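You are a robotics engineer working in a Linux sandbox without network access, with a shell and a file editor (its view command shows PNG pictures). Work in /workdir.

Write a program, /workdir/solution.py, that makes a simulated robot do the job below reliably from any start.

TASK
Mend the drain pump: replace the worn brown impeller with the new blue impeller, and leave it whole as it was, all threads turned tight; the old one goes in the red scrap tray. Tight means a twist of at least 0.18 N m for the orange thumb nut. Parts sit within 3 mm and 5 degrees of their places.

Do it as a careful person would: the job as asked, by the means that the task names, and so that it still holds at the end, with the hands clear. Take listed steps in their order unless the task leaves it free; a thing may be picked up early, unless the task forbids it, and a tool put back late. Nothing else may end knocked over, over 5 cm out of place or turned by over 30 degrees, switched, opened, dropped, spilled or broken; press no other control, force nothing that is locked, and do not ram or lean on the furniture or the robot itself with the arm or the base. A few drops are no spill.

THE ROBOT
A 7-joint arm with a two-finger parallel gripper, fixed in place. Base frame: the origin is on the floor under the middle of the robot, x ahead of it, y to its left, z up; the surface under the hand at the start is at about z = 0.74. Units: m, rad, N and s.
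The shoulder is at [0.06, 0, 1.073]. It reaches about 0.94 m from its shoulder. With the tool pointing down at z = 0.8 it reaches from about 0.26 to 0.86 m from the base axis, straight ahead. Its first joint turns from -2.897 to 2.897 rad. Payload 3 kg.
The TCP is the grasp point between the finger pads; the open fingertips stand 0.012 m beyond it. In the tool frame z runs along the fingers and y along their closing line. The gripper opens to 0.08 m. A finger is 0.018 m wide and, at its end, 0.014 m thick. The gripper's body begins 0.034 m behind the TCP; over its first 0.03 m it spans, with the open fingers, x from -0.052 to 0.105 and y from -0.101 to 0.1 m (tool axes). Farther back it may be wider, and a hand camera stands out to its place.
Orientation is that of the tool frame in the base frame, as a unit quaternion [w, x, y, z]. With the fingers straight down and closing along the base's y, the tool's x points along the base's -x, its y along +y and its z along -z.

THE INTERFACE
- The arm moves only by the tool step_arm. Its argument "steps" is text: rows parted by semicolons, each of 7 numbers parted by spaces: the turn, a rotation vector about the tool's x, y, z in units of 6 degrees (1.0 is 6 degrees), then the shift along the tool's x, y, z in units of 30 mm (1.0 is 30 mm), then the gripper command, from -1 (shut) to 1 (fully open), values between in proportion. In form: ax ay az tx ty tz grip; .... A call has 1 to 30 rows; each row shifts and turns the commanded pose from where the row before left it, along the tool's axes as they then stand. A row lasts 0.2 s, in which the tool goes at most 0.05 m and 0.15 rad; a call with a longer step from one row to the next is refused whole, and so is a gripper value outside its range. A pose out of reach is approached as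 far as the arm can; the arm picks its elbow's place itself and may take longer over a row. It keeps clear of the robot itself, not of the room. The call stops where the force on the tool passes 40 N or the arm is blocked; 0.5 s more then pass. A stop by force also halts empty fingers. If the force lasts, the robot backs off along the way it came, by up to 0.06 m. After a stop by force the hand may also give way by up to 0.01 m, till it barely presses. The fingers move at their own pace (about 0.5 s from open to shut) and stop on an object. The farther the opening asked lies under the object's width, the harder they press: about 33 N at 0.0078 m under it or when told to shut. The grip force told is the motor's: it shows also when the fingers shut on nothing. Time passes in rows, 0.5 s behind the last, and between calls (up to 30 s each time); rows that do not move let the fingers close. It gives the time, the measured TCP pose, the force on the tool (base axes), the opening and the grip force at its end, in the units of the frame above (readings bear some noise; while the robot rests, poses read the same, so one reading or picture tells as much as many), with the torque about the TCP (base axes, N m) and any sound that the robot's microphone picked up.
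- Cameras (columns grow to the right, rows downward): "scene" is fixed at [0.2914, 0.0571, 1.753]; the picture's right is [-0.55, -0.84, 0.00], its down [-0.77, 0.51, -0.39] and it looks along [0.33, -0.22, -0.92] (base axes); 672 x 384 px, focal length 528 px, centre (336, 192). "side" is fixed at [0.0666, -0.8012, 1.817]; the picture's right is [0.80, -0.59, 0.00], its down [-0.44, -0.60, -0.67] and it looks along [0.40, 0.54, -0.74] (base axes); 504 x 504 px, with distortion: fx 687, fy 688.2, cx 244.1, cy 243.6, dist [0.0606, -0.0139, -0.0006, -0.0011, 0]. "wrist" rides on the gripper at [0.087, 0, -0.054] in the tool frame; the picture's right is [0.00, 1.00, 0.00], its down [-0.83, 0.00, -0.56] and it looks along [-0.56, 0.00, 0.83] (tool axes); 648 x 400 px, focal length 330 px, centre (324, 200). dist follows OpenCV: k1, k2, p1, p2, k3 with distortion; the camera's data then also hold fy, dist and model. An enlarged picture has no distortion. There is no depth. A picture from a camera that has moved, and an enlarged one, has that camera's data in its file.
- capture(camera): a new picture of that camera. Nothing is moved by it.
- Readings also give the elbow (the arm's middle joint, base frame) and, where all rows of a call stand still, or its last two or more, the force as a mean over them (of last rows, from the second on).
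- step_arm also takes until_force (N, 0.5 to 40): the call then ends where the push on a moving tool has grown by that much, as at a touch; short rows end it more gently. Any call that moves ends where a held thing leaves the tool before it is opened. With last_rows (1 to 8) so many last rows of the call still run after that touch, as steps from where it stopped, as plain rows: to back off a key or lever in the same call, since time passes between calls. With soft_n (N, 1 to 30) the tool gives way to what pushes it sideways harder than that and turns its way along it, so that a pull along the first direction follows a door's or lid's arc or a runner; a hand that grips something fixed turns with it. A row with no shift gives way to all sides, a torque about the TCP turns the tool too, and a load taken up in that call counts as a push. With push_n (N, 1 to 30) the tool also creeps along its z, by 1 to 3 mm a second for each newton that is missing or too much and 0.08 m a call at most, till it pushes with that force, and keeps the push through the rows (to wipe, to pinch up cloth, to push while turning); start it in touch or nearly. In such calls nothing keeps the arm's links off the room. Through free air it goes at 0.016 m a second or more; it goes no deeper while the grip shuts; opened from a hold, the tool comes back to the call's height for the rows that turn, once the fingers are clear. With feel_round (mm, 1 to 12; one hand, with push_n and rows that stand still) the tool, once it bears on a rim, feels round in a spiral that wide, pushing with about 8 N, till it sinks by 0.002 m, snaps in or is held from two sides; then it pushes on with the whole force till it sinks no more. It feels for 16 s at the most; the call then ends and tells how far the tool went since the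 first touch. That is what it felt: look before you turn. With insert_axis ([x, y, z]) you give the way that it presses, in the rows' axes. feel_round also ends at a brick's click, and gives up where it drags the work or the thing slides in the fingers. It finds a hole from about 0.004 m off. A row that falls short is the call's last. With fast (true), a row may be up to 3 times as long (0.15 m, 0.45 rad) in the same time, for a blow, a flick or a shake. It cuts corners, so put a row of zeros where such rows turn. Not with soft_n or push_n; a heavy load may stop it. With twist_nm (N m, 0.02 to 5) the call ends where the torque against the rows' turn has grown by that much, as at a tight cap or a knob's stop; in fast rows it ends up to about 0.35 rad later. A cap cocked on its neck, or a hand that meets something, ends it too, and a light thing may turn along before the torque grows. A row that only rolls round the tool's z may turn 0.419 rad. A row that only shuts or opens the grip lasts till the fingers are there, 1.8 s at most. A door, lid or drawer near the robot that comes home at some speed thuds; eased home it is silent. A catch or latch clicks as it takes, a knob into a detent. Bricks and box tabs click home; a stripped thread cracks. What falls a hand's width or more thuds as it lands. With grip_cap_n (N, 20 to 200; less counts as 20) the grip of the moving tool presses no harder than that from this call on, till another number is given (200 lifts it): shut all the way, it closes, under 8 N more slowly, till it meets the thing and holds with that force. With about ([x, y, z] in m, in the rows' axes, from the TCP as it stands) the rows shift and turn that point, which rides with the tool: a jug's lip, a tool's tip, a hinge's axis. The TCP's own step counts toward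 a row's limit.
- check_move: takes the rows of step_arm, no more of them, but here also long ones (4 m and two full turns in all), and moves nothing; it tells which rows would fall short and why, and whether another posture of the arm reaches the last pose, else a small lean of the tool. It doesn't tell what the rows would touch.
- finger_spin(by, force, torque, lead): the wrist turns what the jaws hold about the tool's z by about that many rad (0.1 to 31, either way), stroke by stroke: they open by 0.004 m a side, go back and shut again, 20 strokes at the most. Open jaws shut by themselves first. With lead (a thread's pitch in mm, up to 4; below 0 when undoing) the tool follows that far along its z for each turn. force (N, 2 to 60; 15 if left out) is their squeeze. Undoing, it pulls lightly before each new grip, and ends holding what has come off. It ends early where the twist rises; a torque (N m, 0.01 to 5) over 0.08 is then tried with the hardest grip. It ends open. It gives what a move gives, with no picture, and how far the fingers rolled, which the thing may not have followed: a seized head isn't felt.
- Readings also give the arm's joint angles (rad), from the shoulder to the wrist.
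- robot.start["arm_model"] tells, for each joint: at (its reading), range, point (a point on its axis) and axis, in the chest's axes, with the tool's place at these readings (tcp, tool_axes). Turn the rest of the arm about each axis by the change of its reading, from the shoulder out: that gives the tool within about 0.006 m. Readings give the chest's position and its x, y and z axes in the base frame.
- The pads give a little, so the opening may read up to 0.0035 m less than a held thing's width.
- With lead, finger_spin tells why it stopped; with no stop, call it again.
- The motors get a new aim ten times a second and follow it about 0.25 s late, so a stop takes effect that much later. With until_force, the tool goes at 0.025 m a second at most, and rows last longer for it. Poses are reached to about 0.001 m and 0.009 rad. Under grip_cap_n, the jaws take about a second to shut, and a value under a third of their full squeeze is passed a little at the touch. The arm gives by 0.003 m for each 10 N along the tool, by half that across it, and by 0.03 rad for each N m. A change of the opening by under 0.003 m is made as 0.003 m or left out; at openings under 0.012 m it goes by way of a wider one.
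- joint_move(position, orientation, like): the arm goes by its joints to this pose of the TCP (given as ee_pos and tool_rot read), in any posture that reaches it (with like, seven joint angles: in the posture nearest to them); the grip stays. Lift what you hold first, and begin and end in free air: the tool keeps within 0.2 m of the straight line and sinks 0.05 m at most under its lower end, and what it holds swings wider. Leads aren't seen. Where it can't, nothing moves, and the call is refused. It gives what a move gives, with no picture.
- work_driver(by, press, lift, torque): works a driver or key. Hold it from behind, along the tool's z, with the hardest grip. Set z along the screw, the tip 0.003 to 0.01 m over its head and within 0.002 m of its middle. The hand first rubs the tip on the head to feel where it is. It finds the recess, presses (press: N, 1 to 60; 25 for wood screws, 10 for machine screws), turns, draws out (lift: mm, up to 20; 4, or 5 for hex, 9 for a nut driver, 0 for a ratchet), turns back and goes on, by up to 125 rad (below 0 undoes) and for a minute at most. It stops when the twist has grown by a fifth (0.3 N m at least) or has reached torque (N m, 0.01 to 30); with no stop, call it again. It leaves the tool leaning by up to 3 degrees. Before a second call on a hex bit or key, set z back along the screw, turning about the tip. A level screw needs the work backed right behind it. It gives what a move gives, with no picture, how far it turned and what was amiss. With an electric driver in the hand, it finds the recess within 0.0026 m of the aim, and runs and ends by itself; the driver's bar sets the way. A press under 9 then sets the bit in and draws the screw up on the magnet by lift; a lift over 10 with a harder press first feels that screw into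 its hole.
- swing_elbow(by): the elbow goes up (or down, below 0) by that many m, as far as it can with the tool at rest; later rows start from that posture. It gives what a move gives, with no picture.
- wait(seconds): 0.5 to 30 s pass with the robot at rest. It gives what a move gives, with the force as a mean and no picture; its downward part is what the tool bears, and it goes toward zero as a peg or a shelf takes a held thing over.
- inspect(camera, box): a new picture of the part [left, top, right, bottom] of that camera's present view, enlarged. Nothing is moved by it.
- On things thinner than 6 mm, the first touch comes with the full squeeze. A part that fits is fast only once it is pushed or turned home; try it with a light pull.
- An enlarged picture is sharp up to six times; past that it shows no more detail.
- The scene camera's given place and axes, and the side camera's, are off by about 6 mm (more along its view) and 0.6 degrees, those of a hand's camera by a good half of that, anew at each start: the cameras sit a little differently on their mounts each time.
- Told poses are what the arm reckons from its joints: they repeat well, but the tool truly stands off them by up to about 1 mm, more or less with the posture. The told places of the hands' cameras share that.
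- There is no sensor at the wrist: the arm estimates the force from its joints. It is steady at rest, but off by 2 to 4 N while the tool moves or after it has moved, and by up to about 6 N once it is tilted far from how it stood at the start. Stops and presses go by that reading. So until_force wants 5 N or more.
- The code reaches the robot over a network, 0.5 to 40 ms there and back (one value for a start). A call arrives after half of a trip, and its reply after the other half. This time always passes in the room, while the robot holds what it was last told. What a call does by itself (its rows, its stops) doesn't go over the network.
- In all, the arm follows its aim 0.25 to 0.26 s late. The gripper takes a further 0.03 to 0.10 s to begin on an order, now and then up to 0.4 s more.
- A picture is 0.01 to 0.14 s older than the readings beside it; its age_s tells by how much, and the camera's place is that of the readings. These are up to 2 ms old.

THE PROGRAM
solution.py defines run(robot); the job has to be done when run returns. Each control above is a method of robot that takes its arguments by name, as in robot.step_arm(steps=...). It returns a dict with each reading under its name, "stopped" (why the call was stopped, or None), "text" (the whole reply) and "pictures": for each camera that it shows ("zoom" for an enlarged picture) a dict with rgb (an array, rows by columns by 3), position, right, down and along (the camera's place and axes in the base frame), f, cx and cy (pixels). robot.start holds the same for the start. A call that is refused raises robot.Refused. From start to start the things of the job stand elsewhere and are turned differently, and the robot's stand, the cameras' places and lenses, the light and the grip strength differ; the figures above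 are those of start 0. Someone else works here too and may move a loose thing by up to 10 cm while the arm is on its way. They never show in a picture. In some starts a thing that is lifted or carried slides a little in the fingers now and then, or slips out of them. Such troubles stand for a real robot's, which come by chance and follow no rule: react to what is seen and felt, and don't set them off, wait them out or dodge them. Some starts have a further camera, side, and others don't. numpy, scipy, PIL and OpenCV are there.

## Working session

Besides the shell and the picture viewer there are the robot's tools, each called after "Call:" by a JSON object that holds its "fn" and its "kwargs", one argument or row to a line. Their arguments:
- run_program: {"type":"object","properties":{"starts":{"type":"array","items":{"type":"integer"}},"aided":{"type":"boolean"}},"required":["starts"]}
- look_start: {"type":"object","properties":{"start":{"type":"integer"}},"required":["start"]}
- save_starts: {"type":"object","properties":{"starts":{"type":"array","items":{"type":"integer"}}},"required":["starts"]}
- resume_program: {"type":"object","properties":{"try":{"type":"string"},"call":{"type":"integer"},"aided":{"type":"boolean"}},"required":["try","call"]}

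Start 0 reads:
t: 0.0
ee_pos: [0.376, -0.1095, 1.0885]
tool_rot: [0.002, -0.001, 1.0, -0.001]
ft_force: [0.0, 0.0, 0.0]
moment: [0.0, 0.0, 0.0]
finger_gap: 0.0799
grip_force: 0.0
joint angles: [-0.26, -0.7, -0.065, 2.667, -0.047, 1.171, -0.293]
elbow: [-0.077, 0.0311, 1.368]
chest position: [0.0, 0.0002, 1.0731]
chest axes: [[1.0, 0.0004, 0.0], [-0.0004, 1.0, 0.0], [0.0, 0.0, 1.0]]
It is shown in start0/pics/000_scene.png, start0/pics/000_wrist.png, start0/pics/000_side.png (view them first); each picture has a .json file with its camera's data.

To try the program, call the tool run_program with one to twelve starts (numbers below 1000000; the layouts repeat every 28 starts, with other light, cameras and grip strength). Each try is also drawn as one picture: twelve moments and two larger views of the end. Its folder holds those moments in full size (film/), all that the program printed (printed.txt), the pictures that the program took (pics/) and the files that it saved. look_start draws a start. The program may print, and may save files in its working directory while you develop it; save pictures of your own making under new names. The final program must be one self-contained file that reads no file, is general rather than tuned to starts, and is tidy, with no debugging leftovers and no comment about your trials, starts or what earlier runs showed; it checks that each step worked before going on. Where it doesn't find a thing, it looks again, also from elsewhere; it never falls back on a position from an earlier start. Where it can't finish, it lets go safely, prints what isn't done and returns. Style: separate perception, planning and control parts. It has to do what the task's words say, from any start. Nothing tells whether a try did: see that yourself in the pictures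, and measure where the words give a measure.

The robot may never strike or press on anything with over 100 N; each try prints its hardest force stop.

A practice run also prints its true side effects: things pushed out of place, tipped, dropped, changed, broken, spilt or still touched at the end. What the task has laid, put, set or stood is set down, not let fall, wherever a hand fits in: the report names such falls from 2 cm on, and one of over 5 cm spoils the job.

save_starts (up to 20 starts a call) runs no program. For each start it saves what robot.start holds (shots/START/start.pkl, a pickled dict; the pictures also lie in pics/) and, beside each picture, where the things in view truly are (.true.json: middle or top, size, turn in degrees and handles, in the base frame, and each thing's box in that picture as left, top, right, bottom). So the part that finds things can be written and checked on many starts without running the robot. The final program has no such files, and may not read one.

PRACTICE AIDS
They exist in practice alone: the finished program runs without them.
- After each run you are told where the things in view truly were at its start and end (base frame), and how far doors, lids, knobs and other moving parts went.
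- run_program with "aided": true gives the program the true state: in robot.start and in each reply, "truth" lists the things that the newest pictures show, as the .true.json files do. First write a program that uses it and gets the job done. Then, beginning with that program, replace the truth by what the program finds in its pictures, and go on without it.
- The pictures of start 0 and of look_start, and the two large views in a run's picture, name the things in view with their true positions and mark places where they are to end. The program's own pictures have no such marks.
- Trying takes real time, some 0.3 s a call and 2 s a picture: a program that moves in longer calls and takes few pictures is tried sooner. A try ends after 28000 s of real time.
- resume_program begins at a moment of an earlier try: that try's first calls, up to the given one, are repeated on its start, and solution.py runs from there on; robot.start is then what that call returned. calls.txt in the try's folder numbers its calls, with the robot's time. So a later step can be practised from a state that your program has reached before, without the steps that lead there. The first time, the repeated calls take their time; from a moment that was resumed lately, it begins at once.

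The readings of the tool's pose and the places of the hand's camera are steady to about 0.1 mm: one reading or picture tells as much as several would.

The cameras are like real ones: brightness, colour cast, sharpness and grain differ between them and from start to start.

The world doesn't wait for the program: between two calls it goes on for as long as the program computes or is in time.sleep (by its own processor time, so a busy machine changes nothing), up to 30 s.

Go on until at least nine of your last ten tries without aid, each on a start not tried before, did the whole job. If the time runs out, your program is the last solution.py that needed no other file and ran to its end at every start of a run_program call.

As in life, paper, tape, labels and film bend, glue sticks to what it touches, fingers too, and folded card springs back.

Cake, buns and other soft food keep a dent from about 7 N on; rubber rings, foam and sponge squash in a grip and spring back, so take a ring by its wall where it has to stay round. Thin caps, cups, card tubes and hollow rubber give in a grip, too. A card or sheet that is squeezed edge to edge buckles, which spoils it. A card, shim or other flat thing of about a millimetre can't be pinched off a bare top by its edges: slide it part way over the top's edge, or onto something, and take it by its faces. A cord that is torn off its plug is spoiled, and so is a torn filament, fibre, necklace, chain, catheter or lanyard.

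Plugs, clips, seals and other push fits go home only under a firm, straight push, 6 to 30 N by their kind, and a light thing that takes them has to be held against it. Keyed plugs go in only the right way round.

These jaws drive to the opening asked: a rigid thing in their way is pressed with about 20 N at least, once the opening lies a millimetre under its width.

```bash
cd /workdir; ls -laR . | head -50; cat start0/pics/*.json; nproc; free -g; python3 -V; pip list 2>/dev/null
```

```text
.:
total 16
drwxr-xr-x  4 agent agent 4096 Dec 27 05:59 .
drwxr-xr-x 22 root  root  4096 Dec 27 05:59 ..
drwxr-xr-x  2 agent agent 4096 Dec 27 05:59 pics
drwxr-xr-x  3 agent agent 4096 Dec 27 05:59 start0

./pics:
total 8
drwxr-xr-x 2 agent agent 4096 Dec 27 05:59 .
drwxr-xr-x 4 agent agent 4096 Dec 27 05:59 ..

./start0:
total 12
drwxr-xr-x 3 agent agent 4096 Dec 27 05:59 .
drwxr-xr-x 4 agent agent 4096 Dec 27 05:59 ..
drwxr-xr-x 2 agent agent 4096 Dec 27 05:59 pics

./start0/pics:
total 1036
drwxr-xr-x 2 agent agent   4096 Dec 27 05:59 .
drwxr-xr-x 3 agent agent   4096 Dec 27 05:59 ..
-rw-r--r-- 1 agent agent    198 Jan  1  1970 000_scene.json
-rw-r--r-- 1 agent agent 376667 Jan  1  1970 000_scene.png
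-rw-r--r-- 1 agent agent    278 Jan  1  1970 000_side.json
-rw-r--r-- 1 agent agent 376285 Jan  1  1970 000_side.png
-rw-r--r-- 1 agent agent    197 Jan  1  1970 000_wrist.json
-rw-r--r-- 1 agent agent 283975 Jan  1  1970 000_wrist.png
{"position": [0.2914, 0.0571, 1.753], "right": [-0.5496, -0.8355, 0.0], "down": [-0.7687, 0.5057, -0.3916], "along": [0.3272, -0.2152, -0.9201], "f": 527.5, "cx": 336.0, "cy": 192.0, "age_s": 0.049}{"position": [0.0666, -0.8012, 1.817], "right": [0.8046, -0.5938, 0.0], "down": [-0.4399, -0.5962, -0.6716], "along": [0.3988, 0.5404, -0.7409], "f": 687.0, "cx": 244.1, "cy": 243.6, "fy": 688.2, "dist": [0.0606, -0.0139, -0.0006, -0.0011, 0], "model": "radial", "age_s": 0.041}{"position": [0.2908, -0.1097, 1.1425], "right": [-0.0008, 1.0, -0.002], "down": [0.8248, 0.0018, 0.5654], "along": [0.5654, -0.0012, -0.8248], "f": 329.9, "cx": 324.0, "cy": 200.0, "age_s": 0.022}2
               total        used        free      shared  buff/cache   available
Mem:               3           0           3           0           0           3
Swap:              0           0           0
Python 3.13.15
```

View /workdir/start0/pics/000_scene.png

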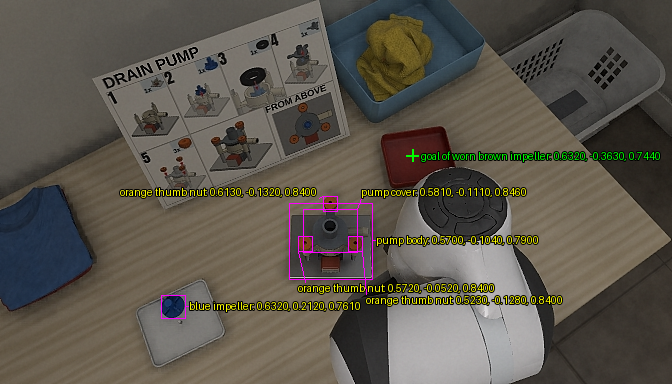

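View /workdir/start0/pics/000_wrist.png

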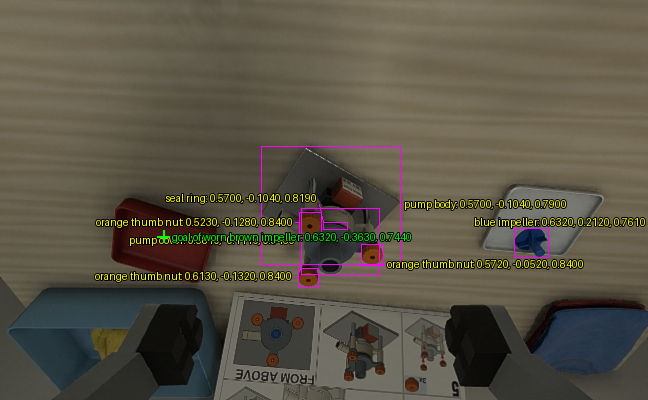

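View /workdir/start0/pics/000_side.png

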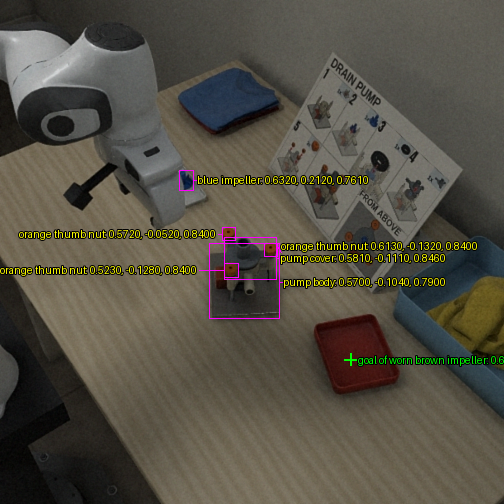

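Call:
{"fn": "save_starts", "kwargs": {
  "starts": [0,1,2,3,4,5,6,7,8,9,10,11,12,13,14,15,16,17,18,19]
}}

```text
shots/0: start.pkl, pics/000_scene.true.json, pics/000_wrist.true.json, pics/000_side.true.json
shots/1: start.pkl, pics/000_scene.true.json, pics/000_wrist.true.json, pics/000_side.true.json
shots/2: start.pkl, pics/000_scene.true.json, pics/000_wrist.true.json, pics/000_side.true.json
shots/3: start.pkl, pics/000_scene.true.json, pics/000_wrist.true.json, pics/000_side.true.json
shots/4: start.pkl, pics/000_scene.true.json, pics/000_wrist.true.json, pics/000_side.true.json
shots/5: start.pkl, pics/000_scene.true.json, pics/000_wrist.true.json, pics/000_side.true.json
shots/6: start.pkl, pics/000_scene.true.json, pics/000_wrist.true.json, pics/000_side.true.json
shots/7: start.pkl, pics/000_scene.true.json, pics/000_wrist.true.json, pics/000_side.true.json
shots/8: start.pkl, pics/000_scene.true.json, pics/000_wrist.true.json, pics/000_side.true.json
shots/9: start.pkl, pics/000_scene.true.json, pics/000_wrist.true.json, pics/000_side.true.json
shots/10: start.pkl, pics/000_scene.true.json, pics/000_wrist.true.json, pics/000_side.true.json
shots/11: start.pkl, pics/000_scene.true.json, pics/000_wrist.true.json, pics/000_side.true.json
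shots/12: start.pkl, pics/000_scene.true.json, pics/000_wrist.true.json, pics/000_side.true.json
shots/13: start.pkl, pics/000_scene.true.json, pics/000_wrist.true.json, pics/000_side.true.json
shots/14: start.pkl, pics/000_scene.true.json, pics/000_wrist.true.json, pics/000_side.true.json
shots/15: start.pkl, pics/000_scene.true.json, pics/000_wrist.true.json, pics/000_side.true.json
shots/16: start.pkl, pics/000_scene.true.json, pics/000_wrist.true.json, pics/000_side.true.json
shots/17: start.pkl, pics/000_scene.true.json, pics/000_wrist.true.json, pics/000_side.true.json
shots/18: start.pkl, pics/000_scene.true.json, pics/000_wrist.true.json, pics/000_side.true.json
shots/19: start.pkl, pics/000_scene.true.json, pics/000_wrist.true.json, pics/000_side.true.json
```

Call:
{"fn": "save_starts", "kwargs": {
  "starts": [20,21,22,23,24,25,26,27]
}}

```text
shots/20: start.pkl, pics/000_scene.true.json, pics/000_wrist.true.json, pics/000_side.true.json
shots/21: start.pkl, pics/000_scene.true.json, pics/000_wrist.true.json, pics/000_side.true.json
shots/22: start.pkl, pics/000_scene.true.json, pics/000_wrist.true.json, pics/000_side.true.json
shots/23: start.pkl, pics/000_scene.true.json, pics/000_wrist.true.json, pics/000_side.true.json
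shots/24: start.pkl, pics/000_scene.true.json, pics/000_wrist.true.json, pics/000_side.true.json
shots/25: start.pkl, pics/000_scene.true.json, pics/000_wrist.true.json, pics/000_side.true.json
shots/26: start.pkl, pics/000_scene.true.json, pics/000_wrist.true.json, pics/000_side.true.json
shots/27: start.pkl, pics/000_scene.true.json, pics/000_wrist.true.json, pics/000_side.true.json
```

```bash
cd /workdir; ls shots/0 shots/0/pics; cat shots/0/pics/*.true.json; echo; python3 -c "
import pickle,numpy as np
s=pickle.load(open('shots/0/start.pkl','rb'))
def sh(d,i=0):
    for k,v in d.items():
        if isinstance(v,dict): print(' '*i,k); sh(v,i+2)
        elif isinstance(v,np.ndarray) and v.size>20: print(' '*i,k,v.shape,v.dtype)
        else: print(' '*i,k,repr(v))
sh(s)
import cv2,scipy;print(cv2.__version__,scipy.__version__,np.__version__)
"; python3 -c "import matplotlib"
```

```text
shots/0:
pics
start.pkl

shots/0/pics:
000_scene.json
000_scene.png
000_scene.true.json
000_side.json
000_side.png
000_side.true.json
000_wrist.json
000_wrist.png
000_wrist.true.json
{"time_s": 0.0, "things": [{"name": "pump body", "centre": [0.57, -0.104, 0.79], "size": [0.16, 0.13, 0.101], "yaw": -123.0, "tilt": 0, "foot_top_z": [0.74, 0.841], "box": [289, 203, 372, 279]}, {"name": "blue impeller", "centre": [0.632, 0.212, 0.761], "size": [0.044, 0.044, 0.034], "yaw": 21.0, "tilt": 0, "foot_top_z": [0.744, 0.778], "box": [161, 295, 185, 318]}, {"name": "seal ring", "centre": [0.57, -0.104, 0.819], "size": [0.058, 0.058, 0.015], "yaw": -123.0, "tilt": 0, "foot_top_z": [0.812, 0.827]}, {"name": "pump cover", "centre": [0.581, -0.111, 0.846], "size": [0.11, 0.099, 0.038], "yaw": -123.0, "tilt": 0, "foot_top_z": [0.827, 0.865], "box": [303, 209, 357, 252]}, {"name": "orange thumb nut",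 "centre": [0.613, -0.132, 0.84], "size": [0.026, 0.026, 0.016], "yaw": -123.0, "tilt": 0, "foot_top_z": [0.832, 0.848], "box": [323, 196, 337, 211]}, {"name": "orange thumb nut", "centre": [0.572, -0.052, 0.84], "size": [0.026, 0.026, 0.016], "yaw": -123.0, "tilt": 0, "foot_top_z": [0.832, 0.848], "box": [298, 236, 312, 251]}, {"name": "orange thumb nut", "centre": [0.523, -0.128, 0.84], "size": [0.026, 0.026, 0.016], "yaw": -123.0, "tilt": 0, "foot_top_z": [0.832, 0.848], "box": [348, 236, 362, 251]}, {"name": "scrap", "top": [0.632, -0.363, 0.744], "size": [0.134, 0.114], "yaw": -113.0}]}{"time_s": 0.0, "things": [{"name": "pump body", "centre": [0.57, -0.104, 0.79], "size": [0.16, 0.13, 0.101], "yaw": -123.0, "tilt": 0, "foot_top_z": [0.74, 0.841], "box": [209, 243, 279, 318]}, {"name": "blue impeller", "centre": [0.632, 0.212, 0.761], "size": [0.044, 0.044, 0.034], "yaw": 21.0, "tilt": 0, "foot_top_z": [0.744, 0.778], "box": [179, 170, 193, 190]}, {"name": "seal ring", "centre": [0.57, -0.104, 0.819], "size": [0.058, 0.058, 0.015], "yaw": -123.0, "tilt": 0, "foot_top_z": [0.812, 0.827]}, {"name": "pump cover", "centre": [0.581, -0.111, 0.846], "size": [0.11, 0.099, 0.038], "yaw": -123.0, "tilt": 0, "foot_top_z": [0.827, 0.865], "box": [224, 237, 276, 279]}, {"name": "orange thumb nut", "centre": [0.613, -0.132, 0.84], "size": [0.026, 0.026, 0.016], "yaw": -123.0, "tilt": 0, "foot_top_z": [0.832, 0.848], "box": [264, 243, 277, 256]}, {"name": "orange thumb nut", "centre": [0.572, -0.052, 0.84], "size": [0.026, 0.026, 0.016], "yaw": -123.0, "tilt": 0, "foot_top_z": [0.832, 0.848], "box": [222, 227, 235, 240]}, {"name": "orange thumb nut", "centre": [0.523, -0.128, 0.84], "size": [0.026, 0.026, 0.016], "yaw": -123.0, "tilt": 0, "foot_top_z": [0.832, 0.848], "box": [224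, 263, 238, 277]}, {"name": "scrap", "top": [0.632, -0.363, 0.744], "size": [0.134, 0.114], "yaw": -113.0}]}{"time_s": 0.0, "things": [{"name": "pump body", "centre": [0.57, -0.104, 0.79], "size": [0.16, 0.13, 0.101], "yaw": -123.0, "tilt": 0, "foot_top_z": [0.74, 0.841], "box": [261, 146, 400, 264]}, {"name": "blue impeller", "centre": [0.632, 0.212, 0.761], "size": [0.044, 0.044, 0.034], "yaw": 21.0, "tilt": 0, "foot_top_z": [0.744, 0.778], "box": [514, 228, 548, 257]}, {"name": "seal ring", "centre": [0.57, -0.104, 0.819], "size": [0.058, 0.058, 0.015], "yaw": -123.0, "tilt": 0, "foot_top_z": [0.812, 0.827], "box": [323, 222, 347, 229]}, {"name": "pump cover", "centre": [0.581, -0.111, 0.846], "size": [0.11, 0.099, 0.038], "yaw": -123.0, "tilt": 0, "foot_top_z": [0.827, 0.865], "box": [301, 208, 379, 274]}, {"name": "orange thumb nut", "centre": [0.613, -0.132, 0.84], "size": [0.026, 0.026, 0.016], "yaw": -123.0, "tilt": 0, "foot_top_z": [0.832, 0.848], "box": [298, 268, 318, 287]}, {"name": "orange thumb nut", "centre": [0.572, -0.052, 0.84], "size": [0.026, 0.026, 0.016], "yaw": -123.0, "tilt": 0, "foot_top_z": [0.832, 0.848], "box": [361, 244, 383, 265]}, {"name": "orange thumb nut", "centre": [0.523, -0.128, 0.84], "size": [0.026, 0.026, 0.016], "yaw": -123.0, "tilt": 0, "foot_top_z": [0.832, 0.848], "box": [299, 212, 321, 235]}, {"name": "scrap", "top": [0.632, -0.363, 0.744], "size": [0.134, 0.114], "yaw": -113.0}]}
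 stopped None
 text 't: 0.0\nee_pos: [0.376, -0.1095, 1.0885]\ntool_rot: [0.002, -0.001, 1.0, -0.001]\nft_force: [0.0, 0.0, 0.0]\nmoment: [0.0, 0.0, 0.0]\nfinger_gap: 0.0799\ngrip_force: 0.0\njoint angles: [-0.26, -0.7, -0.065, 2.667, -0.047, 1.171, -0.293]\nelbow: [-0.077, 0.0311, 1.368]\nchest position: [0.0, 0.0002, 1.0731]\nchest axes: [[1.0, 0.0004, 0.0], [-0.0004, 1.0, 0.0], [0.0, 0.0, 1.0]]'
 t 0.0
 ee_pos [0.376, -0.1095, 1.0885]
 tool_rot [0.002, -0.001, 1.0, -0.001]
 ft_force [0.0, 0.0, 0.0]
 moment [0.0, 0.0, 0.0]
 finger_gap 0.0799
 grip_force 0.0
 joint angles [-0.26, -0.7, -0.065, 2.667, -0.047, 1.171, -0.293]
 elbow [-0.077, 0.0311, 1.368]
 chest position [0.0, 0.0002, 1.0731]
 chest axes [[1.0, 0.0004, 0.0], [-0.0004, 1.0, 0.0], [0.0, 0.0, 1.0]]
 pictures
   scene
     position array([0.2914, 0.0571, 1.753 ])
     right array([-0.5496, -0.8355,  0.    ])
     down array([-0.7687,  0.5057, -0.3916])
     along array([ 0.3272, -0.2152, -0.9201])
     f 527.5
     cx 336.0
     cy 192.0
     age_s 0.049
     rgb (384, 672, 3) uint8
   wrist
     position array([ 0.2908, -0.1097,  1.1425])
     right array([-8.e-04,  1.e+00, -2.e-03])
     down array([0.8248, 0.0018, 0.5654])
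     along array([ 0.5654, -0.0012, -0.8248])
     f 329.9
     cx 324.0
     cy 200.0
     age_s 0.022
     rgb (400, 648, 3) uint8
   side
     position array([ 0.0666, -0.8012,  1.817 ])
     right array([ 0.8046, -0.5938,  0.    ])
     down array([-0.4399, -0.5962, -0.6716])
     along array([ 0.3988,  0.5404, -0.7409])
     f 687.0
     cx 244.1
     cy 243.6
     fy 688.2
     dist array([ 0.0606, -0.0139, -0.0006, -0.0011,  0.    ])
     model 'radial'
     age_s 0.041
     rgb (504, 504, 3) uint8
 arm_model
   at [-0.26023, -0.6997, -0.0651, 2.66704, -0.04677, 1.17059, -0.29287]
   range [[-2.86234, 2.86234], [-1.72788, 1.72788], [-2.86234, 2.86234], [0.10472, 3.03687], [-2.86234, 2.86234], [-0.57596, 3.12414], [-3.64774, 2.07694]]
   point [[0.06, 0.0, 0.0], [0.06, 0.0, 0.0], [-0.1367, 0.0524, 0.2417], [-0.0772, 0.031, 0.2948], [0.2913, -0.0839, 0.2223], [0.2913, -0.0839, 0.2223], [0.3759, -0.1095, 0.1155]]
   axis [[0.0, 0.0, 1.0], [0.2574, 0.9663, 0.0], [-0.6224, 0.1657, 0.765], [0.3049, 0.9515, 0.0419], [0.883, -0.2659, -0.3867], [0.2879, 0.9577, -0.0012], [0.0027, -0.002, -1.0]]
   slides [False, False, False, False, False, False, False]
   tcp [0.3762, -0.1097, 0.0155]
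   tool_axes [[-1.0, -0.0009, -0.0027], [-0.0009, 1.0, -0.002], [0.0027, -0.002, -1.0]]
4.12.0 1.16.1 2.3.5Traceback (most recent call last):
  File "<string>", line 1, in <module>
    import matplotlib
ModuleNotFoundError: No module named 'matplotlib'
```

```bash
cd /workdir; cat > tools_sum.py <<'E'
import pickle,json,glob,numpy as np
from PIL import Image
for i in range(28):
    s=pickle.load(open(f'shots/{i}/start.pkl','rb'))
    th={}
    t=json.load(open(f'shots/{i}/pics/000_scene.true.json'))['things']
    print(i,s['ee_pos'],list(s['pictures']),[ (p['rgb'].shape[:2],p['f']) for p in s['pictures'].values()], s['chest position'], s['pictures']['scene']['position'])
    for x in t:
        if x['name'] in('seal ring',): continue
        print('    ',x['name'],x.get('centre',x.get('top')),x['size'],x['yaw'],x.get('foot_top_z'),'' if 'box' in x else 'nobox')
E
python3 tools_sum.py | head -260
```

```text
0 [0.376, -0.1095, 1.0885] ['scene', 'wrist', 'side'] [((384, 672), 527.5), ((400, 648), 329.9), ((504, 504), 687.0)] [0.0, 0.0002, 1.0731] [0.2914 0.0571 1.753 ]
     pump body [0.57, -0.104, 0.79] [0.16, 0.13, 0.101] -123.0 [0.74, 0.841] 
     blue impeller [0.632, 0.212, 0.761] [0.044, 0.044, 0.034] 21.0 [0.744, 0.778] 
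     pump cover [0.581, -0.111, 0.846] [0.11, 0.099, 0.038] -123.0 [0.827, 0.865] 
     orange thumb nut [0.613, -0.132, 0.84] [0.026, 0.026, 0.016] -123.0 [0.832, 0.848] 
     orange thumb nut [0.572, -0.052, 0.84] [0.026, 0.026, 0.016] -123.0 [0.832, 0.848] 
     orange thumb nut [0.523, -0.128, 0.84] [0.026, 0.026, 0.016] -123.0 [0.832, 0.848] 
     scrap [0.632, -0.363, 0.744] [0.134, 0.114] -113.0 None nobox
1 [0.3868, 0.1791, 1.0085] ['scene', 'wrist', 'side'] [((384, 672), 511.1), ((400, 648), 329.9), ((504, 504), 654.8)] [0.0002, -0.0001, 1.0732] [0.0703 0.3355 1.7929]
     pump body [0.35, 0.605, 0.79] [0.16, 0.13, 0.101] -21.0 [0.74, 0.841] 
     blue impeller [-0.022, 0.642, 0.761] [0.044, 0.044, 0.034] 28.0 [0.744, 0.778] 
     pump cover [0.355, 0.617, 0.846] [0.11, 0.099, 0.038] -21.0 [0.827, 0.865] 
     orange thumb nut [0.369, 0.653, 0.84] [0.026, 0.026, 0.016] -21.0 [0.832, 0.848] 
     orange thumb nut [0.298, 0.597, 0.84] [0.026, 0.026, 0.016] -21.0 [0.832, 0.848] 
     orange thumb nut [0.382, 0.564, 0.84] [0.026, 0.026, 0.016] -21.0 [0.832, 0.848] 
     scrap [0.592, 0.667, 0.744] [0.134, 0.114] 10.0 None nobox
2 [0.3773, -0.0423, 1.0854] ['scene', 'wrist', 'side'] [((384, 672), 503.9), ((400, 648), 329.9), ((504, 504), 589.0)] [0.0001, 0.0001, 1.073] [ 0.2934 -0.3002  1.7478]
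     pump body [0.618, 0.017, 0.79] [0.16, 0.13, 0.101] -109.0 [0.74, 0.841] 
     blue impeller [0.633, 0.237, 0.761] [0.044, 0.044, 0.034] 91.0 [0.744, 0.778] 
     pump cover [0.63, 0.012, 0.846] [0.11, 0.099, 0.038] -109.0 [0.827, 0.865] 
     orange thumb nut [0.667, 0.0, 0.84] [0.026, 0.026, 0.016] -109.0 [0.832, 0.848] 
     orange thumb nut [0.607, 0.068, 0.84] [0.026, 0.026, 0.016] -109.0 [0.832, 0.848] 
     orange thumb nut [0.578, -0.018, 0.84] [0.026, 0.026, 0.016] -109.0 [0.832, 0.848] 
     scrap [0.639, -0.366, 0.744] [0.134, 0.114] -111.0 None nobox
3 [0.2163, 0.4618, 1.0662] ['scene', 'wrist', 'side'] [((384, 672), 449.2), ((400, 648), 329.9), ((504, 504), 687.0)] [0.0001, -0.0002, 1.073] [0.4319 0.5413 1.7366]
     pump body [0.179, 0.614, 0.79] [0.16, 0.13, 0.101] 54.0 [0.74, 0.841] 
     blue impeller [-0.173, 0.724, 0.761] [0.044, 0.044, 0.034] -165.0 [0.744, 0.778] 
     pump cover [0.168, 0.622, 0.846] [0.11, 0.099, 0.038] 54.0 [0.827, 0.865] 
     orange thumb nut [0.137, 0.645, 0.84] [0.026, 0.026, 0.016] 54.0 [0.832, 0.848] 
     orange thumb nut [0.173, 0.562, 0.84] [0.026, 0.026, 0.016] 54.0 [0.832, 0.848] 
     orange thumb nut [0.226, 0.635, 0.84] [0.026, 0.026, 0.016] 54.0 [0.832, 0.848] 
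     scrap [0.412, 0.723, 0.744] [0.134, 0.114] 6.0 None nobox
4 [0.419, 0.0559, 1.0264] ['scene', 'wrist', 'side'] [((384, 672), 527.5), ((400, 648), 329.9), ((504, 504), 687.0)] [0.0, -0.0, 1.0729] [ 0.304  -0.1762  1.8009]
     pump body [0.508, -0.176, 0.79] [0.16, 0.13, 0.101] -42.0 [0.74, 0.841] 
     blue impeller [0.6, 0.152, 0.761] [0.044, 0.044, 0.034] 93.0 [0.744, 0.778] 
     pump cover [0.517, -0.166, 0.846] [0.11, 0.099, 0.038] -42.0 [0.827, 0.865] 
     orange thumb nut [0.542, -0.137, 0.84] [0.026, 0.026, 0.016] -42.0 [0.832, 0.848] 
     orange thumb nut [0.457, -0.165, 0.84] [0.026, 0.026, 0.016] -42.0 [0.832, 0.848] 
     orange thumb nut [0.524, -0.225, 0.84] [0.026, 0.026, 0.016] -42.0 [0.832, 0.848] 
     worn brown impeller [0.508, -0.176, 0.815] [0.044, 0.044, 0.034] -42.0 [0.797, 0.832] 
     scrap [0.601, -0.478, 0.744] [0.134, 0.114] -118.0 None nobox
     spares tray [0.612, 0.117, 0.748] [0.14, 0.12, 0.016] -118.0 [0.74, 0.756] 
5 [0.4795, -0.064, 1.0862] ['scene', 'wrist', 'side'] [((384, 672), 491.0), ((400, 648), 329.9), ((504, 504), 687.0)] [0.0001, 0.0001, 1.0731] [ 0.3459 -0.4162  1.7508]
     pump body [0.652, -0.342, 0.79] [0.16, 0.13, 0.101] -59.0 [0.74, 0.841] 
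     blue impeller [0.665, -0.021, 0.761] [0.044, 0.044, 0.034] -52.0 [0.744, 0.778] 
     pump cover [0.663, -0.335, 0.846] [0.11, 0.099, 0.038] -59.0 [0.827, 0.865] 
     orange thumb nut [0.697, -0.315, 0.84] [0.026, 0.026, 0.016] -59.0 [0.832, 0.848] 
     orange thumb nut [0.607, -0.317, 0.84] [0.026, 0.026, 0.016] -59.0 [0.832, 0.848] 
     orange thumb nut [0.653, -0.394, 0.84] [0.026, 0.026, 0.016] -59.0 [0.832, 0.848] 
     scrap [0.605, -0.601, 0.744] [0.134, 0.114] -105.0 None nobox
     spares tray [0.652, 0.011, 0.748] [0.14, 0.12, 0.016] -89.0 [0.74, 0.756] 
6 [0.398, -0.1465, 1.0078] ['scene', 'wrist', 'side'] [((384, 672), 429.2), ((400, 648), 329.9), ((504, 504), 687.0)] [0.0, 0.0001, 1.073] [ 0.3357 -0.2727  1.7627]
     pump body [0.509, -0.223, 0.79] [0.16, 0.13, 0.101] -87.0 [0.74, 0.841] 
     blue impeller [0.588, 0.021, 0.761] [0.044, 0.044, 0.034] 156.0 [0.744, 0.778] 
     pump cover [0.522, -0.222, 0.846] [0.11, 0.099, 0.038] -87.0 [0.827, 0.865] 
     orange thumb nut [0.561, -0.22, 0.84] [0.026, 0.026, 0.016] -87.0 [0.832, 0.848] 
     orange thumb nut [0.481, -0.179, 0.84] [0.026, 0.026, 0.016] -87.0 [0.832, 0.848] 
     orange thumb nut [0.485, -0.269, 0.84] [0.026, 0.026, 0.016] -87.0 [0.832, 0.848] 
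     worn brown impeller [0.509, -0.223, 0.815] [0.044, 0.044, 0.034] -87.0 [0.797, 0.832] 
     scrap [0.667, -0.463, 0.744] [0.134, 0.114] -92.0 None nobox
     spares tray [0.596, 0.061, 0.748] [0.14, 0.12, 0.016] -91.0 [0.74, 0.756] 
7 [-0.0039, 0.3856, 1.0553] ['scene', 'wrist', 'side'] [((384, 672), 366.1), ((400, 648), 329.9), ((504, 504), 616.2)] [-0.0001, -0.0, 1.073] [0.0688 0.5711 1.7858]
     pump body [0.192, 0.599, 0.79] [0.16, 0.13, 0.101] -17.0 [0.74, 0.841] 
     blue impeller [-0.186, 0.616, 0.761] [0.044, 0.044, 0.034] 148.0 [0.744, 0.778] 
     pump cover [0.196, 0.612, 0.846] [0.11, 0.099, 0.038] -17.0 [0.827, 0.865] 
     orange thumb nut [0.207, 0.649, 0.84] [0.026, 0.026, 0.016] -17.0 [0.832, 0.848] 
     orange thumb nut [0.141, 0.588, 0.84] [0.026, 0.026, 0.016] -17.0 [0.832, 0.848] 
     orange thumb nut [0.227, 0.561, 0.84] [0.026, 0.026, 0.016] -17.0 [0.832, 0.848] 
     worn brown impeller [0.192, 0.599, 0.815] [0.044, 0.044, 0.034] -17.0 [0.797, 0.832] 
     scrap [0.394, 0.607, 0.744] [0.134, 0.114] 25.0 None nobox
     spares tray [-0.164, 0.647, 0.748] [0.14, 0.12, 0.016] 8.0 [0.74, 0.756] 
8 [0.2597, 0.3849, 1.0462] ['scene', 'wrist', 'side'] [((384, 672), 527.5), ((400, 648), 329.9), ((504, 504), 602.0)] [0.0001, -0.0001, 1.073] [0.4265 0.3589 2.0913]
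     pump body [0.229, 0.704, 0.79] [0.16, 0.13, 0.101] 40.0 [0.74, 0.841] 
     blue impeller [-0.097, 0.763, 0.761] [0.044, 0.044, 0.034] 116.0 [0.744, 0.778] 
     pump cover [0.22, 0.714, 0.846] [0.11, 0.099, 0.038] 40.0 [0.827, 0.865] 
     orange thumb nut [0.195, 0.743, 0.84] [0.026, 0.026, 0.016] 40.0 [0.832, 0.848] 
     orange thumb nut [0.211, 0.655, 0.84] [0.026, 0.026, 0.016] 40.0 [0.832, 0.848] 
     orange thumb nut [0.28, 0.713, 0.84] [0.026, 0.026, 0.016] 40.0 [0.832, 0.848] 
     scrap [0.473, 0.757, 0.744] [0.134, 0.114] -1.0 None nobox
9 [-0.0105, 0.4854, 1.1061] ['scene', 'wrist', 'side'] [((384, 672), 451.3), ((400, 648), 329.9), ((504, 504), 687.0)] [0.0001, -0.0001, 1.073] [0.508  0.4056 1.7709]
     pump body [0.185, 0.601, 0.79] [0.16, 0.13, 0.101] 26.0 [0.74, 0.841] 
     blue impeller [-0.093, 0.688, 0.761] [0.044, 0.044, 0.034] 77.0 [0.744, 0.778] 
     pump cover [0.179, 0.613, 0.846] [0.11, 0.099, 0.038] 26.0 [0.827, 0.865] 
     orange thumb nut [0.162, 0.648, 0.84] [0.026, 0.026, 0.016] 26.0 [0.832, 0.848] 
     orange thumb nut [0.156, 0.558, 0.84] [0.026, 0.026, 0.016] 26.0 [0.832, 0.848] 
     orange thumb nut [0.237, 0.598, 0.84] [0.026, 0.026, 0.016] 26.0 [0.832, 0.848] 
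     scrap [0.539, 0.733, 0.744] [0.134, 0.114] -36.0 None nobox
     spares tray [-0.061, 0.661, 0.748] [0.14, 0.12, 0.016] -4.0 [0.74, 0.756] 
10 [-0.0327, 0.4838, 1.1006] ['scene', 'wrist', 'side'] [((384, 672), 527.5), ((400, 648), 329.9), ((504, 504), 515.1)] [-0.0001, -0.0001, 1.0729] [0.4144 0.2449 2.1064]
     pump body [0.128, 0.568, 0.79] [0.16, 0.13, 0.101] -55.0 [0.74, 0.841] 
     blue impeller [-0.164, 0.653, 0.761] [0.044, 0.044, 0.034] -6.0 [0.744, 0.778] 
     pump cover [0.138, 0.576, 0.846] [0.11, 0.099, 0.038] -55.0 [0.827, 0.865] 
     orange thumb nut [0.17, 0.598, 0.84] [0.026, 0.026, 0.016] -55.0 [0.832, 0.848] 
     orange thumb nut [0.08, 0.59, 0.84] [0.026, 0.026, 0.016] -55.0 [0.832, 0.848] 
     orange thumb nut [0.132, 0.516, 0.84] [0.026, 0.026, 0.016] -55.0 [0.832, 0.848] 
     scrap [0.438, 0.685, 0.744] [0.134, 0.114] -21.0 None nobox
     spares tray [-0.164, 0.653, 0.748] [0.14, 0.12, 0.016] -6.0 [0.74, 0.756] 
11 [0.3999, 0.0959, 1.0625] ['scene', 'wrist', 'side'] [((384, 672), 496.0), ((400, 648), 329.9), ((504, 504), 687.0)] [0.0001, -0.0001, 1.073] [ 0.3617 -0.0124  1.7215]
     pump body [0.516, -0.132, 0.79] [0.16, 0.13, 0.101] -131.0 [0.74, 0.841] 
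     blue impeller [0.583, 0.074, 0.761] [0.044, 0.044, 0.034] 92.0 [0.744, 0.778] 
     pump cover [0.526, -0.14, 0.846] [0.11, 0.099, 0.038] -131.0 [0.827, 0.865] 
     orange thumb nut [0.555, -0.166, 0.84] [0.026, 0.026, 0.016] -131.0 [0.832, 0.848] 
     orange thumb nut [0.526, -0.081, 0.84] [0.026, 0.026, 0.016] -131.0 [0.832, 0.848] 
     orange thumb nut [0.467, -0.148, 0.84] [0.026, 0.026, 0.016] -131.0 [0.832, 0.848] 
     worn brown impeller [0.516, -0.132, 0.815] [0.044, 0.044, 0.034] -131.0 [0.797, 0.832] 
     scrap [0.572, -0.408, 0.744] [0.134, 0.114] -87.0 None nobox
     spares tray [0.59, 0.113, 0.748] [0.14, 0.12, 0.016] -95.0 [0.74, 0.756] 
12 [0.4603, 0.266, 1.0211] ['scene', 'wrist', 'side'] [((384, 672), 424.4), ((400, 648), 329.9), ((504, 504), 687.0)] [0.0, -0.0001, 1.0731] [0.2481 0.4016 1.7879]
     pump body [0.169, 0.525, 0.79] [0.16, 0.13, 0.101] -25.0 [0.74, 0.841] 
     blue impeller [-0.122, 0.676, 0.761] [0.044, 0.044, 0.034] -64.0 [0.744, 0.778] 
     pump cover [0.175, 0.537, 0.846] [0.11, 0.099, 0.038] -25.0 [0.827, 0.865] 
     orange thumb nut [0.191, 0.572, 0.84] [0.026, 0.026, 0.016] -25.0 [0.832, 0.848] 
     orange thumb nut [0.118, 0.52, 0.84] [0.026, 0.026, 0.016] -25.0 [0.832, 0.848] 
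     orange thumb nut [0.199, 0.482, 0.84] [0.026, 0.026, 0.016] -25.0 [0.832, 0.848] 
     worn brown impeller [0.169, 0.525, 0.815] [0.044, 0.044, 0.034] -25.0 [0.797, 0.832] 
     scrap [0.454, 0.632, 0.744] [0.134, 0.114] -11.0 None nobox
13 [0.4077, 0.2627, 1.0982] ['scene', 'wrist', 'side'] [((384, 672), 470.7), ((400, 648), 329.9), ((504, 504), 509.9)] [0.0001, 0.0, 1.0732] [0.28   0.4189 1.7952]
     pump body [0.281, 0.587, 0.79] [0.16, 0.13, 0.101] -13.0 [0.74, 0.841] 
     blue impeller [-0.02, 0.61, 0.761] [0.044, 0.044, 0.034] -160.0 [0.744, 0.778] 
     pump cover [0.284, 0.6, 0.846] [0.11, 0.099, 0.038] -13.0 [0.827, 0.865] 
     orange thumb nut [0.293, 0.637, 0.84] [0.026, 0.026, 0.016] -13.0 [0.832, 0.848] 
     orange thumb nut [0.231, 0.572, 0.84] [0.026, 0.026, 0.016] -13.0 [0.832, 0.848] 
     orange thumb nut [0.319, 0.551, 0.84] [0.026, 0.026, 0.016] -13.0 [0.832, 0.848] 
     worn brown impeller [0.281, 0.587, 0.815] [0.044, 0.044, 0.034] -13.0 [0.797, 0.832] 
     scrap [0.539, 0.652, 0.744] [0.134, 0.114] 34.0 None nobox
14 [0.3175, 0.4439, 1.0831] ['scene', 'wrist', 'side'] [((384, 672), 389.2), ((400, 648), 329.9), ((504, 504), 687.0)] [-0.0001, -0.0001, 1.0731] [0.4459 0.4663 1.7414]
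     pump body [0.097, 0.746, 0.79] [0.16, 0.13, 0.101] -11.0 [0.74, 0.841] 
     blue impeller [-0.141, 0.742, 0.761] [0.044, 0.044, 0.034] -13.0 [0.744, 0.778] 
     pump cover [0.1, 0.759, 0.846] [0.11, 0.099, 0.038] -11.0 [0.827, 0.865] 
     orange thumb nut [0.108, 0.797, 0.84] [0.026, 0.026, 0.016] -11.0 [0.832, 0.848] 
     orange thumb nut [0.048, 0.729, 0.84] [0.026, 0.026, 0.016] -11.0 [0.832, 0.848] 
     orange thumb nut [0.136, 0.711, 0.84] [0.026, 0.026, 0.016] -11.0 [0.832, 0.848] 
     scrap [0.486, 0.666, 0.744] [0.134, 0.114] 22.0 None nobox
     red scrap tray [0.486, 0.666, 0.754] [0.14, 0.12, 0.028] 22.0 [0.74, 0.768] 
15 [0.4318, -0.0337, 1.0382] ['scene', 'wrist', 'side'] [((384, 672), 485.5), ((400, 648), 329.9), ((504, 504), 687.0)] [-0.0002, -0.0001, 1.0731] [ 0.307  -0.2769  1.7662]
     pump body [0.449, -0.319, 0.79] [0.16, 0.13, 0.101] -67.0 [0.74, 0.841] 
     blue impeller [0.581, -0.018, 0.761] [0.044, 0.044, 0.034] -83.0 [0.744, 0.778] 
     pump cover [0.462, -0.313, 0.846] [0.11, 0.099, 0.038] -67.0 [0.827, 0.865] 
     orange thumb nut [0.497, -0.298, 0.84] [0.026, 0.026, 0.016] -67.0 [0.832, 0.848] 
     orange thumb nut [0.408, -0.287, 0.84] [0.026, 0.026, 0.016] -67.0 [0.832, 0.848] 
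     orange thumb nut [0.443, -0.37, 0.84] [0.026, 0.026, 0.016] -67.0 [0.832, 0.848] 
     worn brown impeller [0.449, -0.319, 0.815] [0.044, 0.044, 0.034] -67.0 [0.797, 0.832] 
     scrap [0.558, -0.581, 0.744] [0.134, 0.114] -127.0 None nobox
     spares tray [0.577, 0.011, 0.748] [0.14, 0.12, 0.016] -92.0 [0.74, 0.756] 
16 [-0.1834, 0.3675, 1.0798] ['scene', 'wrist', 'side'] [((384, 672), 481.4), ((400, 648), 329.9), ((504, 504), 687.0)] [0.0, 0.0001, 1.073] [-0.1441  0.3333  1.736 ]
     pump body [0.026, 0.511, 0.79] [0.16, 0.13, 0.101] -12.0 [0.74, 0.841] 
     blue impeller [-0.157, 0.717, 0.761] [0.044, 0.044, 0.034] 80.0 [0.744, 0.778] 
     pump cover [0.029, 0.524, 0.846] [0.11, 0.099, 0.038] -12.0 [0.827, 0.865] 
     orange thumb nut [0.036, 0.562, 0.84] [0.026, 0.026, 0.016] -12.0 [0.832, 0.848] 
     orange thumb nut [-0.023, 0.495, 0.84] [0.026, 0.026, 0.016] -12.0 [0.832, 0.848] 
     orange thumb nut [0.065, 0.477, 0.84] [0.026, 0.026, 0.016] -12.0 [0.832, 0.848] 
     worn brown impeller [0.026, 0.511, 0.815] [0.044, 0.044, 0.034] -12.0 [0.797, 0.832] 
     scrap [0.392, 0.683, 0.744] [0.134, 0.114] -10.0 None nobox
17 [0.431, 0.222, 1.0901] ['scene', 'wrist', 'side'] [((384, 672), 357.9), ((400, 648), 329.9), ((504, 504), 568.2)] [-0.0, -0.0001, 1.0729] [0.6385 0.0058 1.7705]
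     pump body [0.532, -0.102, 0.79] [0.16, 0.13, 0.101] -41.0 [0.74, 0.841] 
     blue impeller [0.578, 0.18, 0.761] [0.044, 0.044, 0.034] 167.0 [0.744, 0.778] 
     pump cover [0.541, -0.092, 0.846] [0.11, 0.099, 0.038] -41.0 [0.827, 0.865] 
     orange thumb nut [0.566, -0.063, 0.84] [0.026, 0.026, 0.016] -41.0 [0.832, 0.848] 
     orange thumb nut [0.481, -0.093, 0.84] [0.026, 0.026, 0.016] -41.0 [0.832, 0.848] 
     orange thumb nut [0.549, -0.151, 0.84] [0.026, 0.026, 0.016] -41.0 [0.832, 0.848] 
     worn brown impeller [0.532, -0.102, 0.815] [0.044, 0.044, 0.034] -41.0 [0.797, 0.832] 
     scrap [0.58, -0.381, 0.744] [0.134, 0.114] -69.0 None nobox
     spares tray [0.606, 0.217, 0.748] [0.14, 0.12, 0.016] -94.0 [0.74, 0.756] 
18 [0.3898, 0.1616, 1.052] ['scene', 'wrist', 'side'] [((384, 672), 486.0), ((400, 648), 329.9), ((504, 504), 529.8)] [0.0001, 0.0001, 1.073] [ 0.6591 -0.124   1.7533]
     pump body [0.639, -0.032, 0.79] [0.16, 0.13, 0.101] -82.0 [0.74, 0.841] 
     blue impeller [0.638, 0.16, 0.761] [0.044, 0.044, 0.034] 77.0 [0.744, 0.778] 
     pump cover [0.652, -0.03, 0.846] [0.11, 0.099, 0.038] -82.0 [0.827, 0.865] 
     orange thumb nut [0.69, -0.025, 0.84] [0.026, 0.026, 0.016] -82.0 [0.832, 0.848] 
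     orange thumb nut [0.607, 0.009, 0.84] [0.026, 0.026, 0.016] -82.0 [0.832, 0.848] 
     orange thumb nut [0.62, -0.081, 0.84] [0.026, 0.026, 0.016] -82.0 [0.832, 0.848] 
     worn brown impeller [0.639, -0.032, 0.815] [0.044, 0.044, 0.034] -82.0 [0.797, 0.832] 
     scrap [0.606, -0.361, 0.744] [0.134, 0.114] -107.0 None nobox
     spares tray [0.61, 0.165, 0.748] [0.14, 0.12, 0.016] -90.0 [0.74, 0.756] 
19 [0.4913, -0.039, 1.083] ['scene', 'wrist', 'side'] [((384, 672), 447.1), ((400, 648), 329.9), ((504, 504), 687.0)] [-0.0, -0.0001, 1.073] [0.6495 0.1507 1.8233]
     pump body [0.67, 0.228, 0.79] [0.16, 0.13, 0.101] 24.0 [0.74, 0.841] 
     blue impeller [0.447, 0.522, 0.761] [0.044, 0.044, 0.034] 68.0 [0.744, 0.778] 
     pump cover [0.664, 0.24, 0.846] [0.11, 0.099, 0.038] 24.0 [0.827, 0.865] 
     orange thumb nut [0.648, 0.275, 0.84] [0.026, 0.026, 0.016] 24.0 [0.832, 0.848] 
     orange thumb nut [0.64, 0.186, 0.84] [0.026, 0.026, 0.016] 24.0 [0.832, 0.848] 
     orange thumb nut [0.722, 0.223, 0.84] [0.026, 0.026, 0.016] 24.0 [0.832, 0.848] 
     worn brown impeller [0.67, 0.228, 0.815] [0.044, 0.044, 0.034] 24.0 [0.797, 0.832] 
     scrap [0.914, 0.072, 0.744] [0.134, 0.114] -35.0 None nobox
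20 [0.328, -0.3898, 1.0506] ['scene', 'wrist', 'side'] [((384, 672), 457.0), ((400, 648), 329.9), ((504, 504), 687.0)] [0.0, 0.0001, 1.0731] [ 0.3259 -0.0426  1.7645]
     pump body [0.513, -0.104, 0.79] [0.16, 0.13, 0.101] -70.0 [0.74, 0.841] 
     blue impeller [0.643, 0.088, 0.761] [0.044, 0.044, 0.034] 154.0 [0.744, 0.778] 
     pump cover [0.525, -0.1, 0.846] [0.11, 0.099, 0.038] -70.0 [0.827, 0.865] 
     orange thumb nut [0.562, -0.086, 0.84] [0.026, 0.026, 0.016] -70.0 [0.832, 0.848] 
     orange thumb nut [0.473, -0.071, 0.84] [0.026, 0.026, 0.016] -70.0 [0.832, 0.848] 
     orange thumb nut [0.504, -0.156, 0.84] [0.026, 0.026, 0.016] -70.0 [0.832, 0.848] 
     worn brown impeller [0.513, -0.104, 0.815] [0.044, 0.044, 0.034] -70.0 [0.797, 0.832] 
     scrap [0.627, -0.481, 0.744] [0.134, 0.114] -78.0 None nobox
     red scrap tray [0.627, -0.481, 0.754] [0.14, 0.12, 0.028] -78.0 [0.74, 0.768] 
21 [0.3015, -0.3084, 1.0043] ['scene', 'wrist', 'side'] [((384, 672), 482.4), ((400, 648), 329.9), ((504, 504), 687.0)] [0.0002, -0.0001, 1.073] [0.3498 0.0314 1.732 ]
     pump body [0.619, -0.182, 0.79] [0.16, 0.13, 0.101] -109.0 [0.74, 0.841] 
     blue impeller [0.567, 0.125, 0.761] [0.044, 0.044, 0.034] 102.0 [0.744, 0.778] 
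     pump cover [0.631, -0.186, 0.846] [0.11, 0.099, 0.038] -109.0 [0.827, 0.865] 
     orange thumb nut [0.668, -0.199, 0.84] [0.026, 0.026, 0.016] -109.0 [0.832, 0.848] 
     orange thumb nut [0.608, -0.131, 0.84] [0.026, 0.026, 0.016] -109.0 [0.832, 0.848] 
     orange thumb nut [0.579, -0.216, 0.84] [0.026, 0.026, 0.016] -109.0 [0.832, 0.848] 
     scrap [0.606, -0.425, 0.744] [0.134, 0.114] -98.0 None nobox
     red scrap tray [0.606, -0.425, 0.754] [0.14, 0.12, 0.028] -98.0 [0.74, 0.768] 
22 [0.3757, 0.1036, 1.096] ['scene', 'wrist', 'side'] [((384, 672), 527.5), ((400, 648), 329.9), ((504, 504), 687.0)] [0.0, 0.0001, 1.0731] [ 0.2553 -0.2133  1.7119]
     pump body [0.673, -0.133, 0.79] [0.16, 0.13, 0.101] -101.0 [0.74, 0.841] 
     blue impeller [0.668, 0.078, 0.761] [0.044, 0.044, 0.034] 141.0 [0.744, 0.778] 
     pump cover [0.686, -0.135, 0.846] [0.11, 0.099, 0.038] -101.0 [0.827, 0.865] 
     orange thumb nut [0.724, -0.143, 0.84] [0.026, 0.026, 0.016] -101.0 [0.832, 0.848] 
     orange thumb nut [0.656, -0.084, 0.84] [0.026, 0.026, 0.016] -101.0 [0.832, 0.848] 
     orange thumb nut [0.639, -0.172, 0.84] [0.026, 0.026, 0.016] -101.0 [0.832, 0.848] 
     scrap [0.601, -0.441, 0.744] [0.134, 0.114] -94.0 None nobox
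     spares tray [0.652, 0.115, 0.748] [0.14, 0.12, 0.016] -108.0 [0.74, 0.756] 
23 [0.5123, 0.0975, 1.0149] ['scene', 'wrist', 'side'] [((384, 672), 497.4), ((400, 648), 329.9), ((504, 504), 587.3)] [-0.0001, -0.0001, 1.0732] [ 0.3982 -0.0755  1.7477]
     pump body [0.591, -0.06, 0.79] [0.16, 0.13, 0.101] -86.0 [0.74, 0.841] 
     blue impeller [0.634, 0.094, 0.761] [0.044, 0.044, 0.034] -50.0 [0.744, 0.778] 
     pump cover [0.604, -0.059, 0.846] [0.11, 0.099, 0.038] -86.0 [0.827, 0.865] 
     orange thumb nut [0.643, -0.056, 0.84] [0.026, 0.026, 0.016] -86.0 [0.832, 0.848] 
     orange thumb nut [0.562, -0.016, 0.84] [0.026, 0.026, 0.016] -86.0 [0.832, 0.848] 
     orange thumb nut [0.568, -0.106, 0.84] [0.026, 0.026, 0.016] -86.0 [0.832, 0.848] 
     worn brown impeller [0.591, -0.06, 0.815] [0.044, 0.044, 0.034] -86.0 [0.797, 0.832] 
     scrap [0.573, -0.452, 0.744] [0.134, 0.114] -122.0 None nobox
     spares tray [0.61, 0.115, 0.748] [0.14, 0.12, 0.016] -90.0 [0.74, 0.756] 
24 [0.3819, 0.2996, 1.1018] ['scene', 'wrist', 'side'] [((384, 672), 440.7), ((400, 648), 329.9), ((504, 504), 687.0)] [-0.0002, 0.0, 1.0731] [-0.1132  0.345   1.7326]
     pump body [0.211, 0.659, 0.79] [0.16, 0.13, 0.101] -24.0 [0.74, 0.841] 
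     blue impeller [-0.204, 0.619, 0.761] [0.044, 0.044, 0.034] 23.0 [0.744, 0.778] 
     pump cover [0.217, 0.671, 0.846] [0.11, 0.099, 0.038] -24.0 [0.827, 0.865] 
     orange thumb nut [0.233, 0.706, 0.84] [0.026, 0.026, 0.016] -24.0 [0.832, 0.848] 
     orange thumb nut [0.16, 0.654, 0.84] [0.026, 0.026, 0.016] -24.0 [0.832, 0.848] 
     orange thumb nut [0.242, 0.617, 0.84] [0.026, 0.026, 0.016] -24.0 [0.832, 0.848] 
     scrap [0.41, 0.608, 0.744] [0.134, 0.114] -13.0 None nobox
25 [0.5122, 0.2185, 1.0134] ['scene', 'wrist', 'side'] [((384, 672), 477.9), ((400, 648), 329.9), ((504, 504), 557.8)] [0.0001, -0.0002, 1.073] [ 0.3699 -0.1951  1.7476]
     pump body [0.657, -0.007, 0.79] [0.16, 0.13, 0.101] -114.0 [0.74, 0.841] 
     blue impeller [0.639, 0.168, 0.761] [0.044, 0.044, 0.034] -116.0 [0.744, 0.778] 
     pump cover [0.669, -0.012, 0.846] [0.11, 0.099, 0.038] -114.0 [0.827, 0.865] 
     orange thumb nut [0.705, -0.028, 0.84] [0.026, 0.026, 0.016] -114.0 [0.832, 0.848] 
     orange thumb nut [0.652, 0.045, 0.84] [0.026, 0.026, 0.016] -114.0 [0.832, 0.848] 
     orange thumb nut [0.615, -0.037, 0.84] [0.026, 0.026, 0.016] -114.0 [0.832, 0.848] 
     scrap [0.595, -0.384, 0.744] [0.134, 0.114] -104.0 None nobox
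     spares tray [0.608, 0.213, 0.748] [0.14, 0.12, 0.016] -94.0 [0.74, 0.756] 
26 [0.481, 0.0639, 1.0031] ['scene', 'wrist', 'side'] [((384, 672), 467.6), ((400, 648), 329.9), ((504, 504), 610.1)] [0.0002, -0.0, 1.0731] [ 0.3451 -0.3626  1.7585]
     pump body [0.632, -0.153, 0.79] [0.16, 0.13, 0.101] -129.0 [0.74, 0.841] 
     blue impeller [0.554, 0.125, 0.761] [0.044, 0.044, 0.034] 27.0 [0.744, 0.778] nobox
     pump cover [0.642, -0.161, 0.846] [0.11, 0.099, 0.038] -129.0 [0.827, 0.865] 
     orange thumb nut [0.672, -0.186, 0.84] [0.026, 0.026, 0.016] -129.0 [0.832, 0.848] 
     orange thumb nut [0.641, -0.102, 0.84] [0.026, 0.026, 0.016] -129.0 [0.832, 0.848] 
     orange thumb nut [0.583, -0.171, 0.84] [0.026, 0.026, 0.016] -129.0 [0.832, 0.848] 
     scrap [0.594, -0.468, 0.744] [0.134, 0.114] -129.0 None nobox
     spares tray [0.586, 0.113, 0.748] [0.14, 0.12, 0.016] -86.0 [0.74, 0.756] 
27 [-0.0511, 0.4824, 1.0911] ['scene', 'wrist', 'side'] [((384, 672), 430.3), ((400, 648), 329.9), ((504, 504), 687.0)] [0.0001, -0.0001, 1.0729] [0.2729 0.4844 1.7411]
     pump body [0.176, 0.702, 0.79] [0.16, 0.13, 0.101] 16.0 [0.74, 0.841] 
     blue impeller [-0.212, 0.656, 0.761] [0.044, 0.044, 0.034] 150.0 [0.744, 0.778] 
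     pump cover [0.172, 0.715, 0.846] [0.11, 0.099, 0.038] 16.0 [0.827, 0.865] 
     orange thumb nut [0.162, 0.752, 0.84] [0.026, 0.026, 0.016] 16.0 [0.832, 0.848] 
     orange thumb nut [0.14, 0.665, 0.84] [0.026, 0.026, 0.016] 16.0 [0.832, 0.848] 
     orange thumb nut [0.226, 0.689, 0.84] [0.026, 0.026, 0.016] 16.0 [0.832, 0.848] 
     worn brown impeller [0.176, 0.702, 0.815] [0.044, 0.044, 0.034] 16.0 [0.797, 0.832] 
     scrap [0.367, 0.722, 0.744] [0.134, 0.114] -5.0 None nobox
     spares tray [-0.166, 0.657, 0.748] [0.14, 0.12, 0.016] 20.0 [0.74, 0.756] 
```

```bash
cd /workdir; python3 -c "
import pickle,numpy as np,cv2
for cam in ['scene','wrist']:
  for b in range(2):
    ims=[]
    for i in range(b*14,b*14+15):
        s=pickle.load(open(f'shots/{min(i,27)}/start.pkl','rb'))
        im=cv2.resize(s['pictures'][cam]['rgb'],(560,330),interpolation=cv2.INTER_AREA)[:,:,::-1].copy()
        cv2.putText(im,str(i),(5,25),0,0.9,(0,255,255),2)
        ims.append(im)
    cv2.imwrite(f'/tmp/{cam}{b}.png',np.vstack([np.hstack(ims[r*3:r*3+3]) for r in range(5)]))
"
```

```text
(no output)
```

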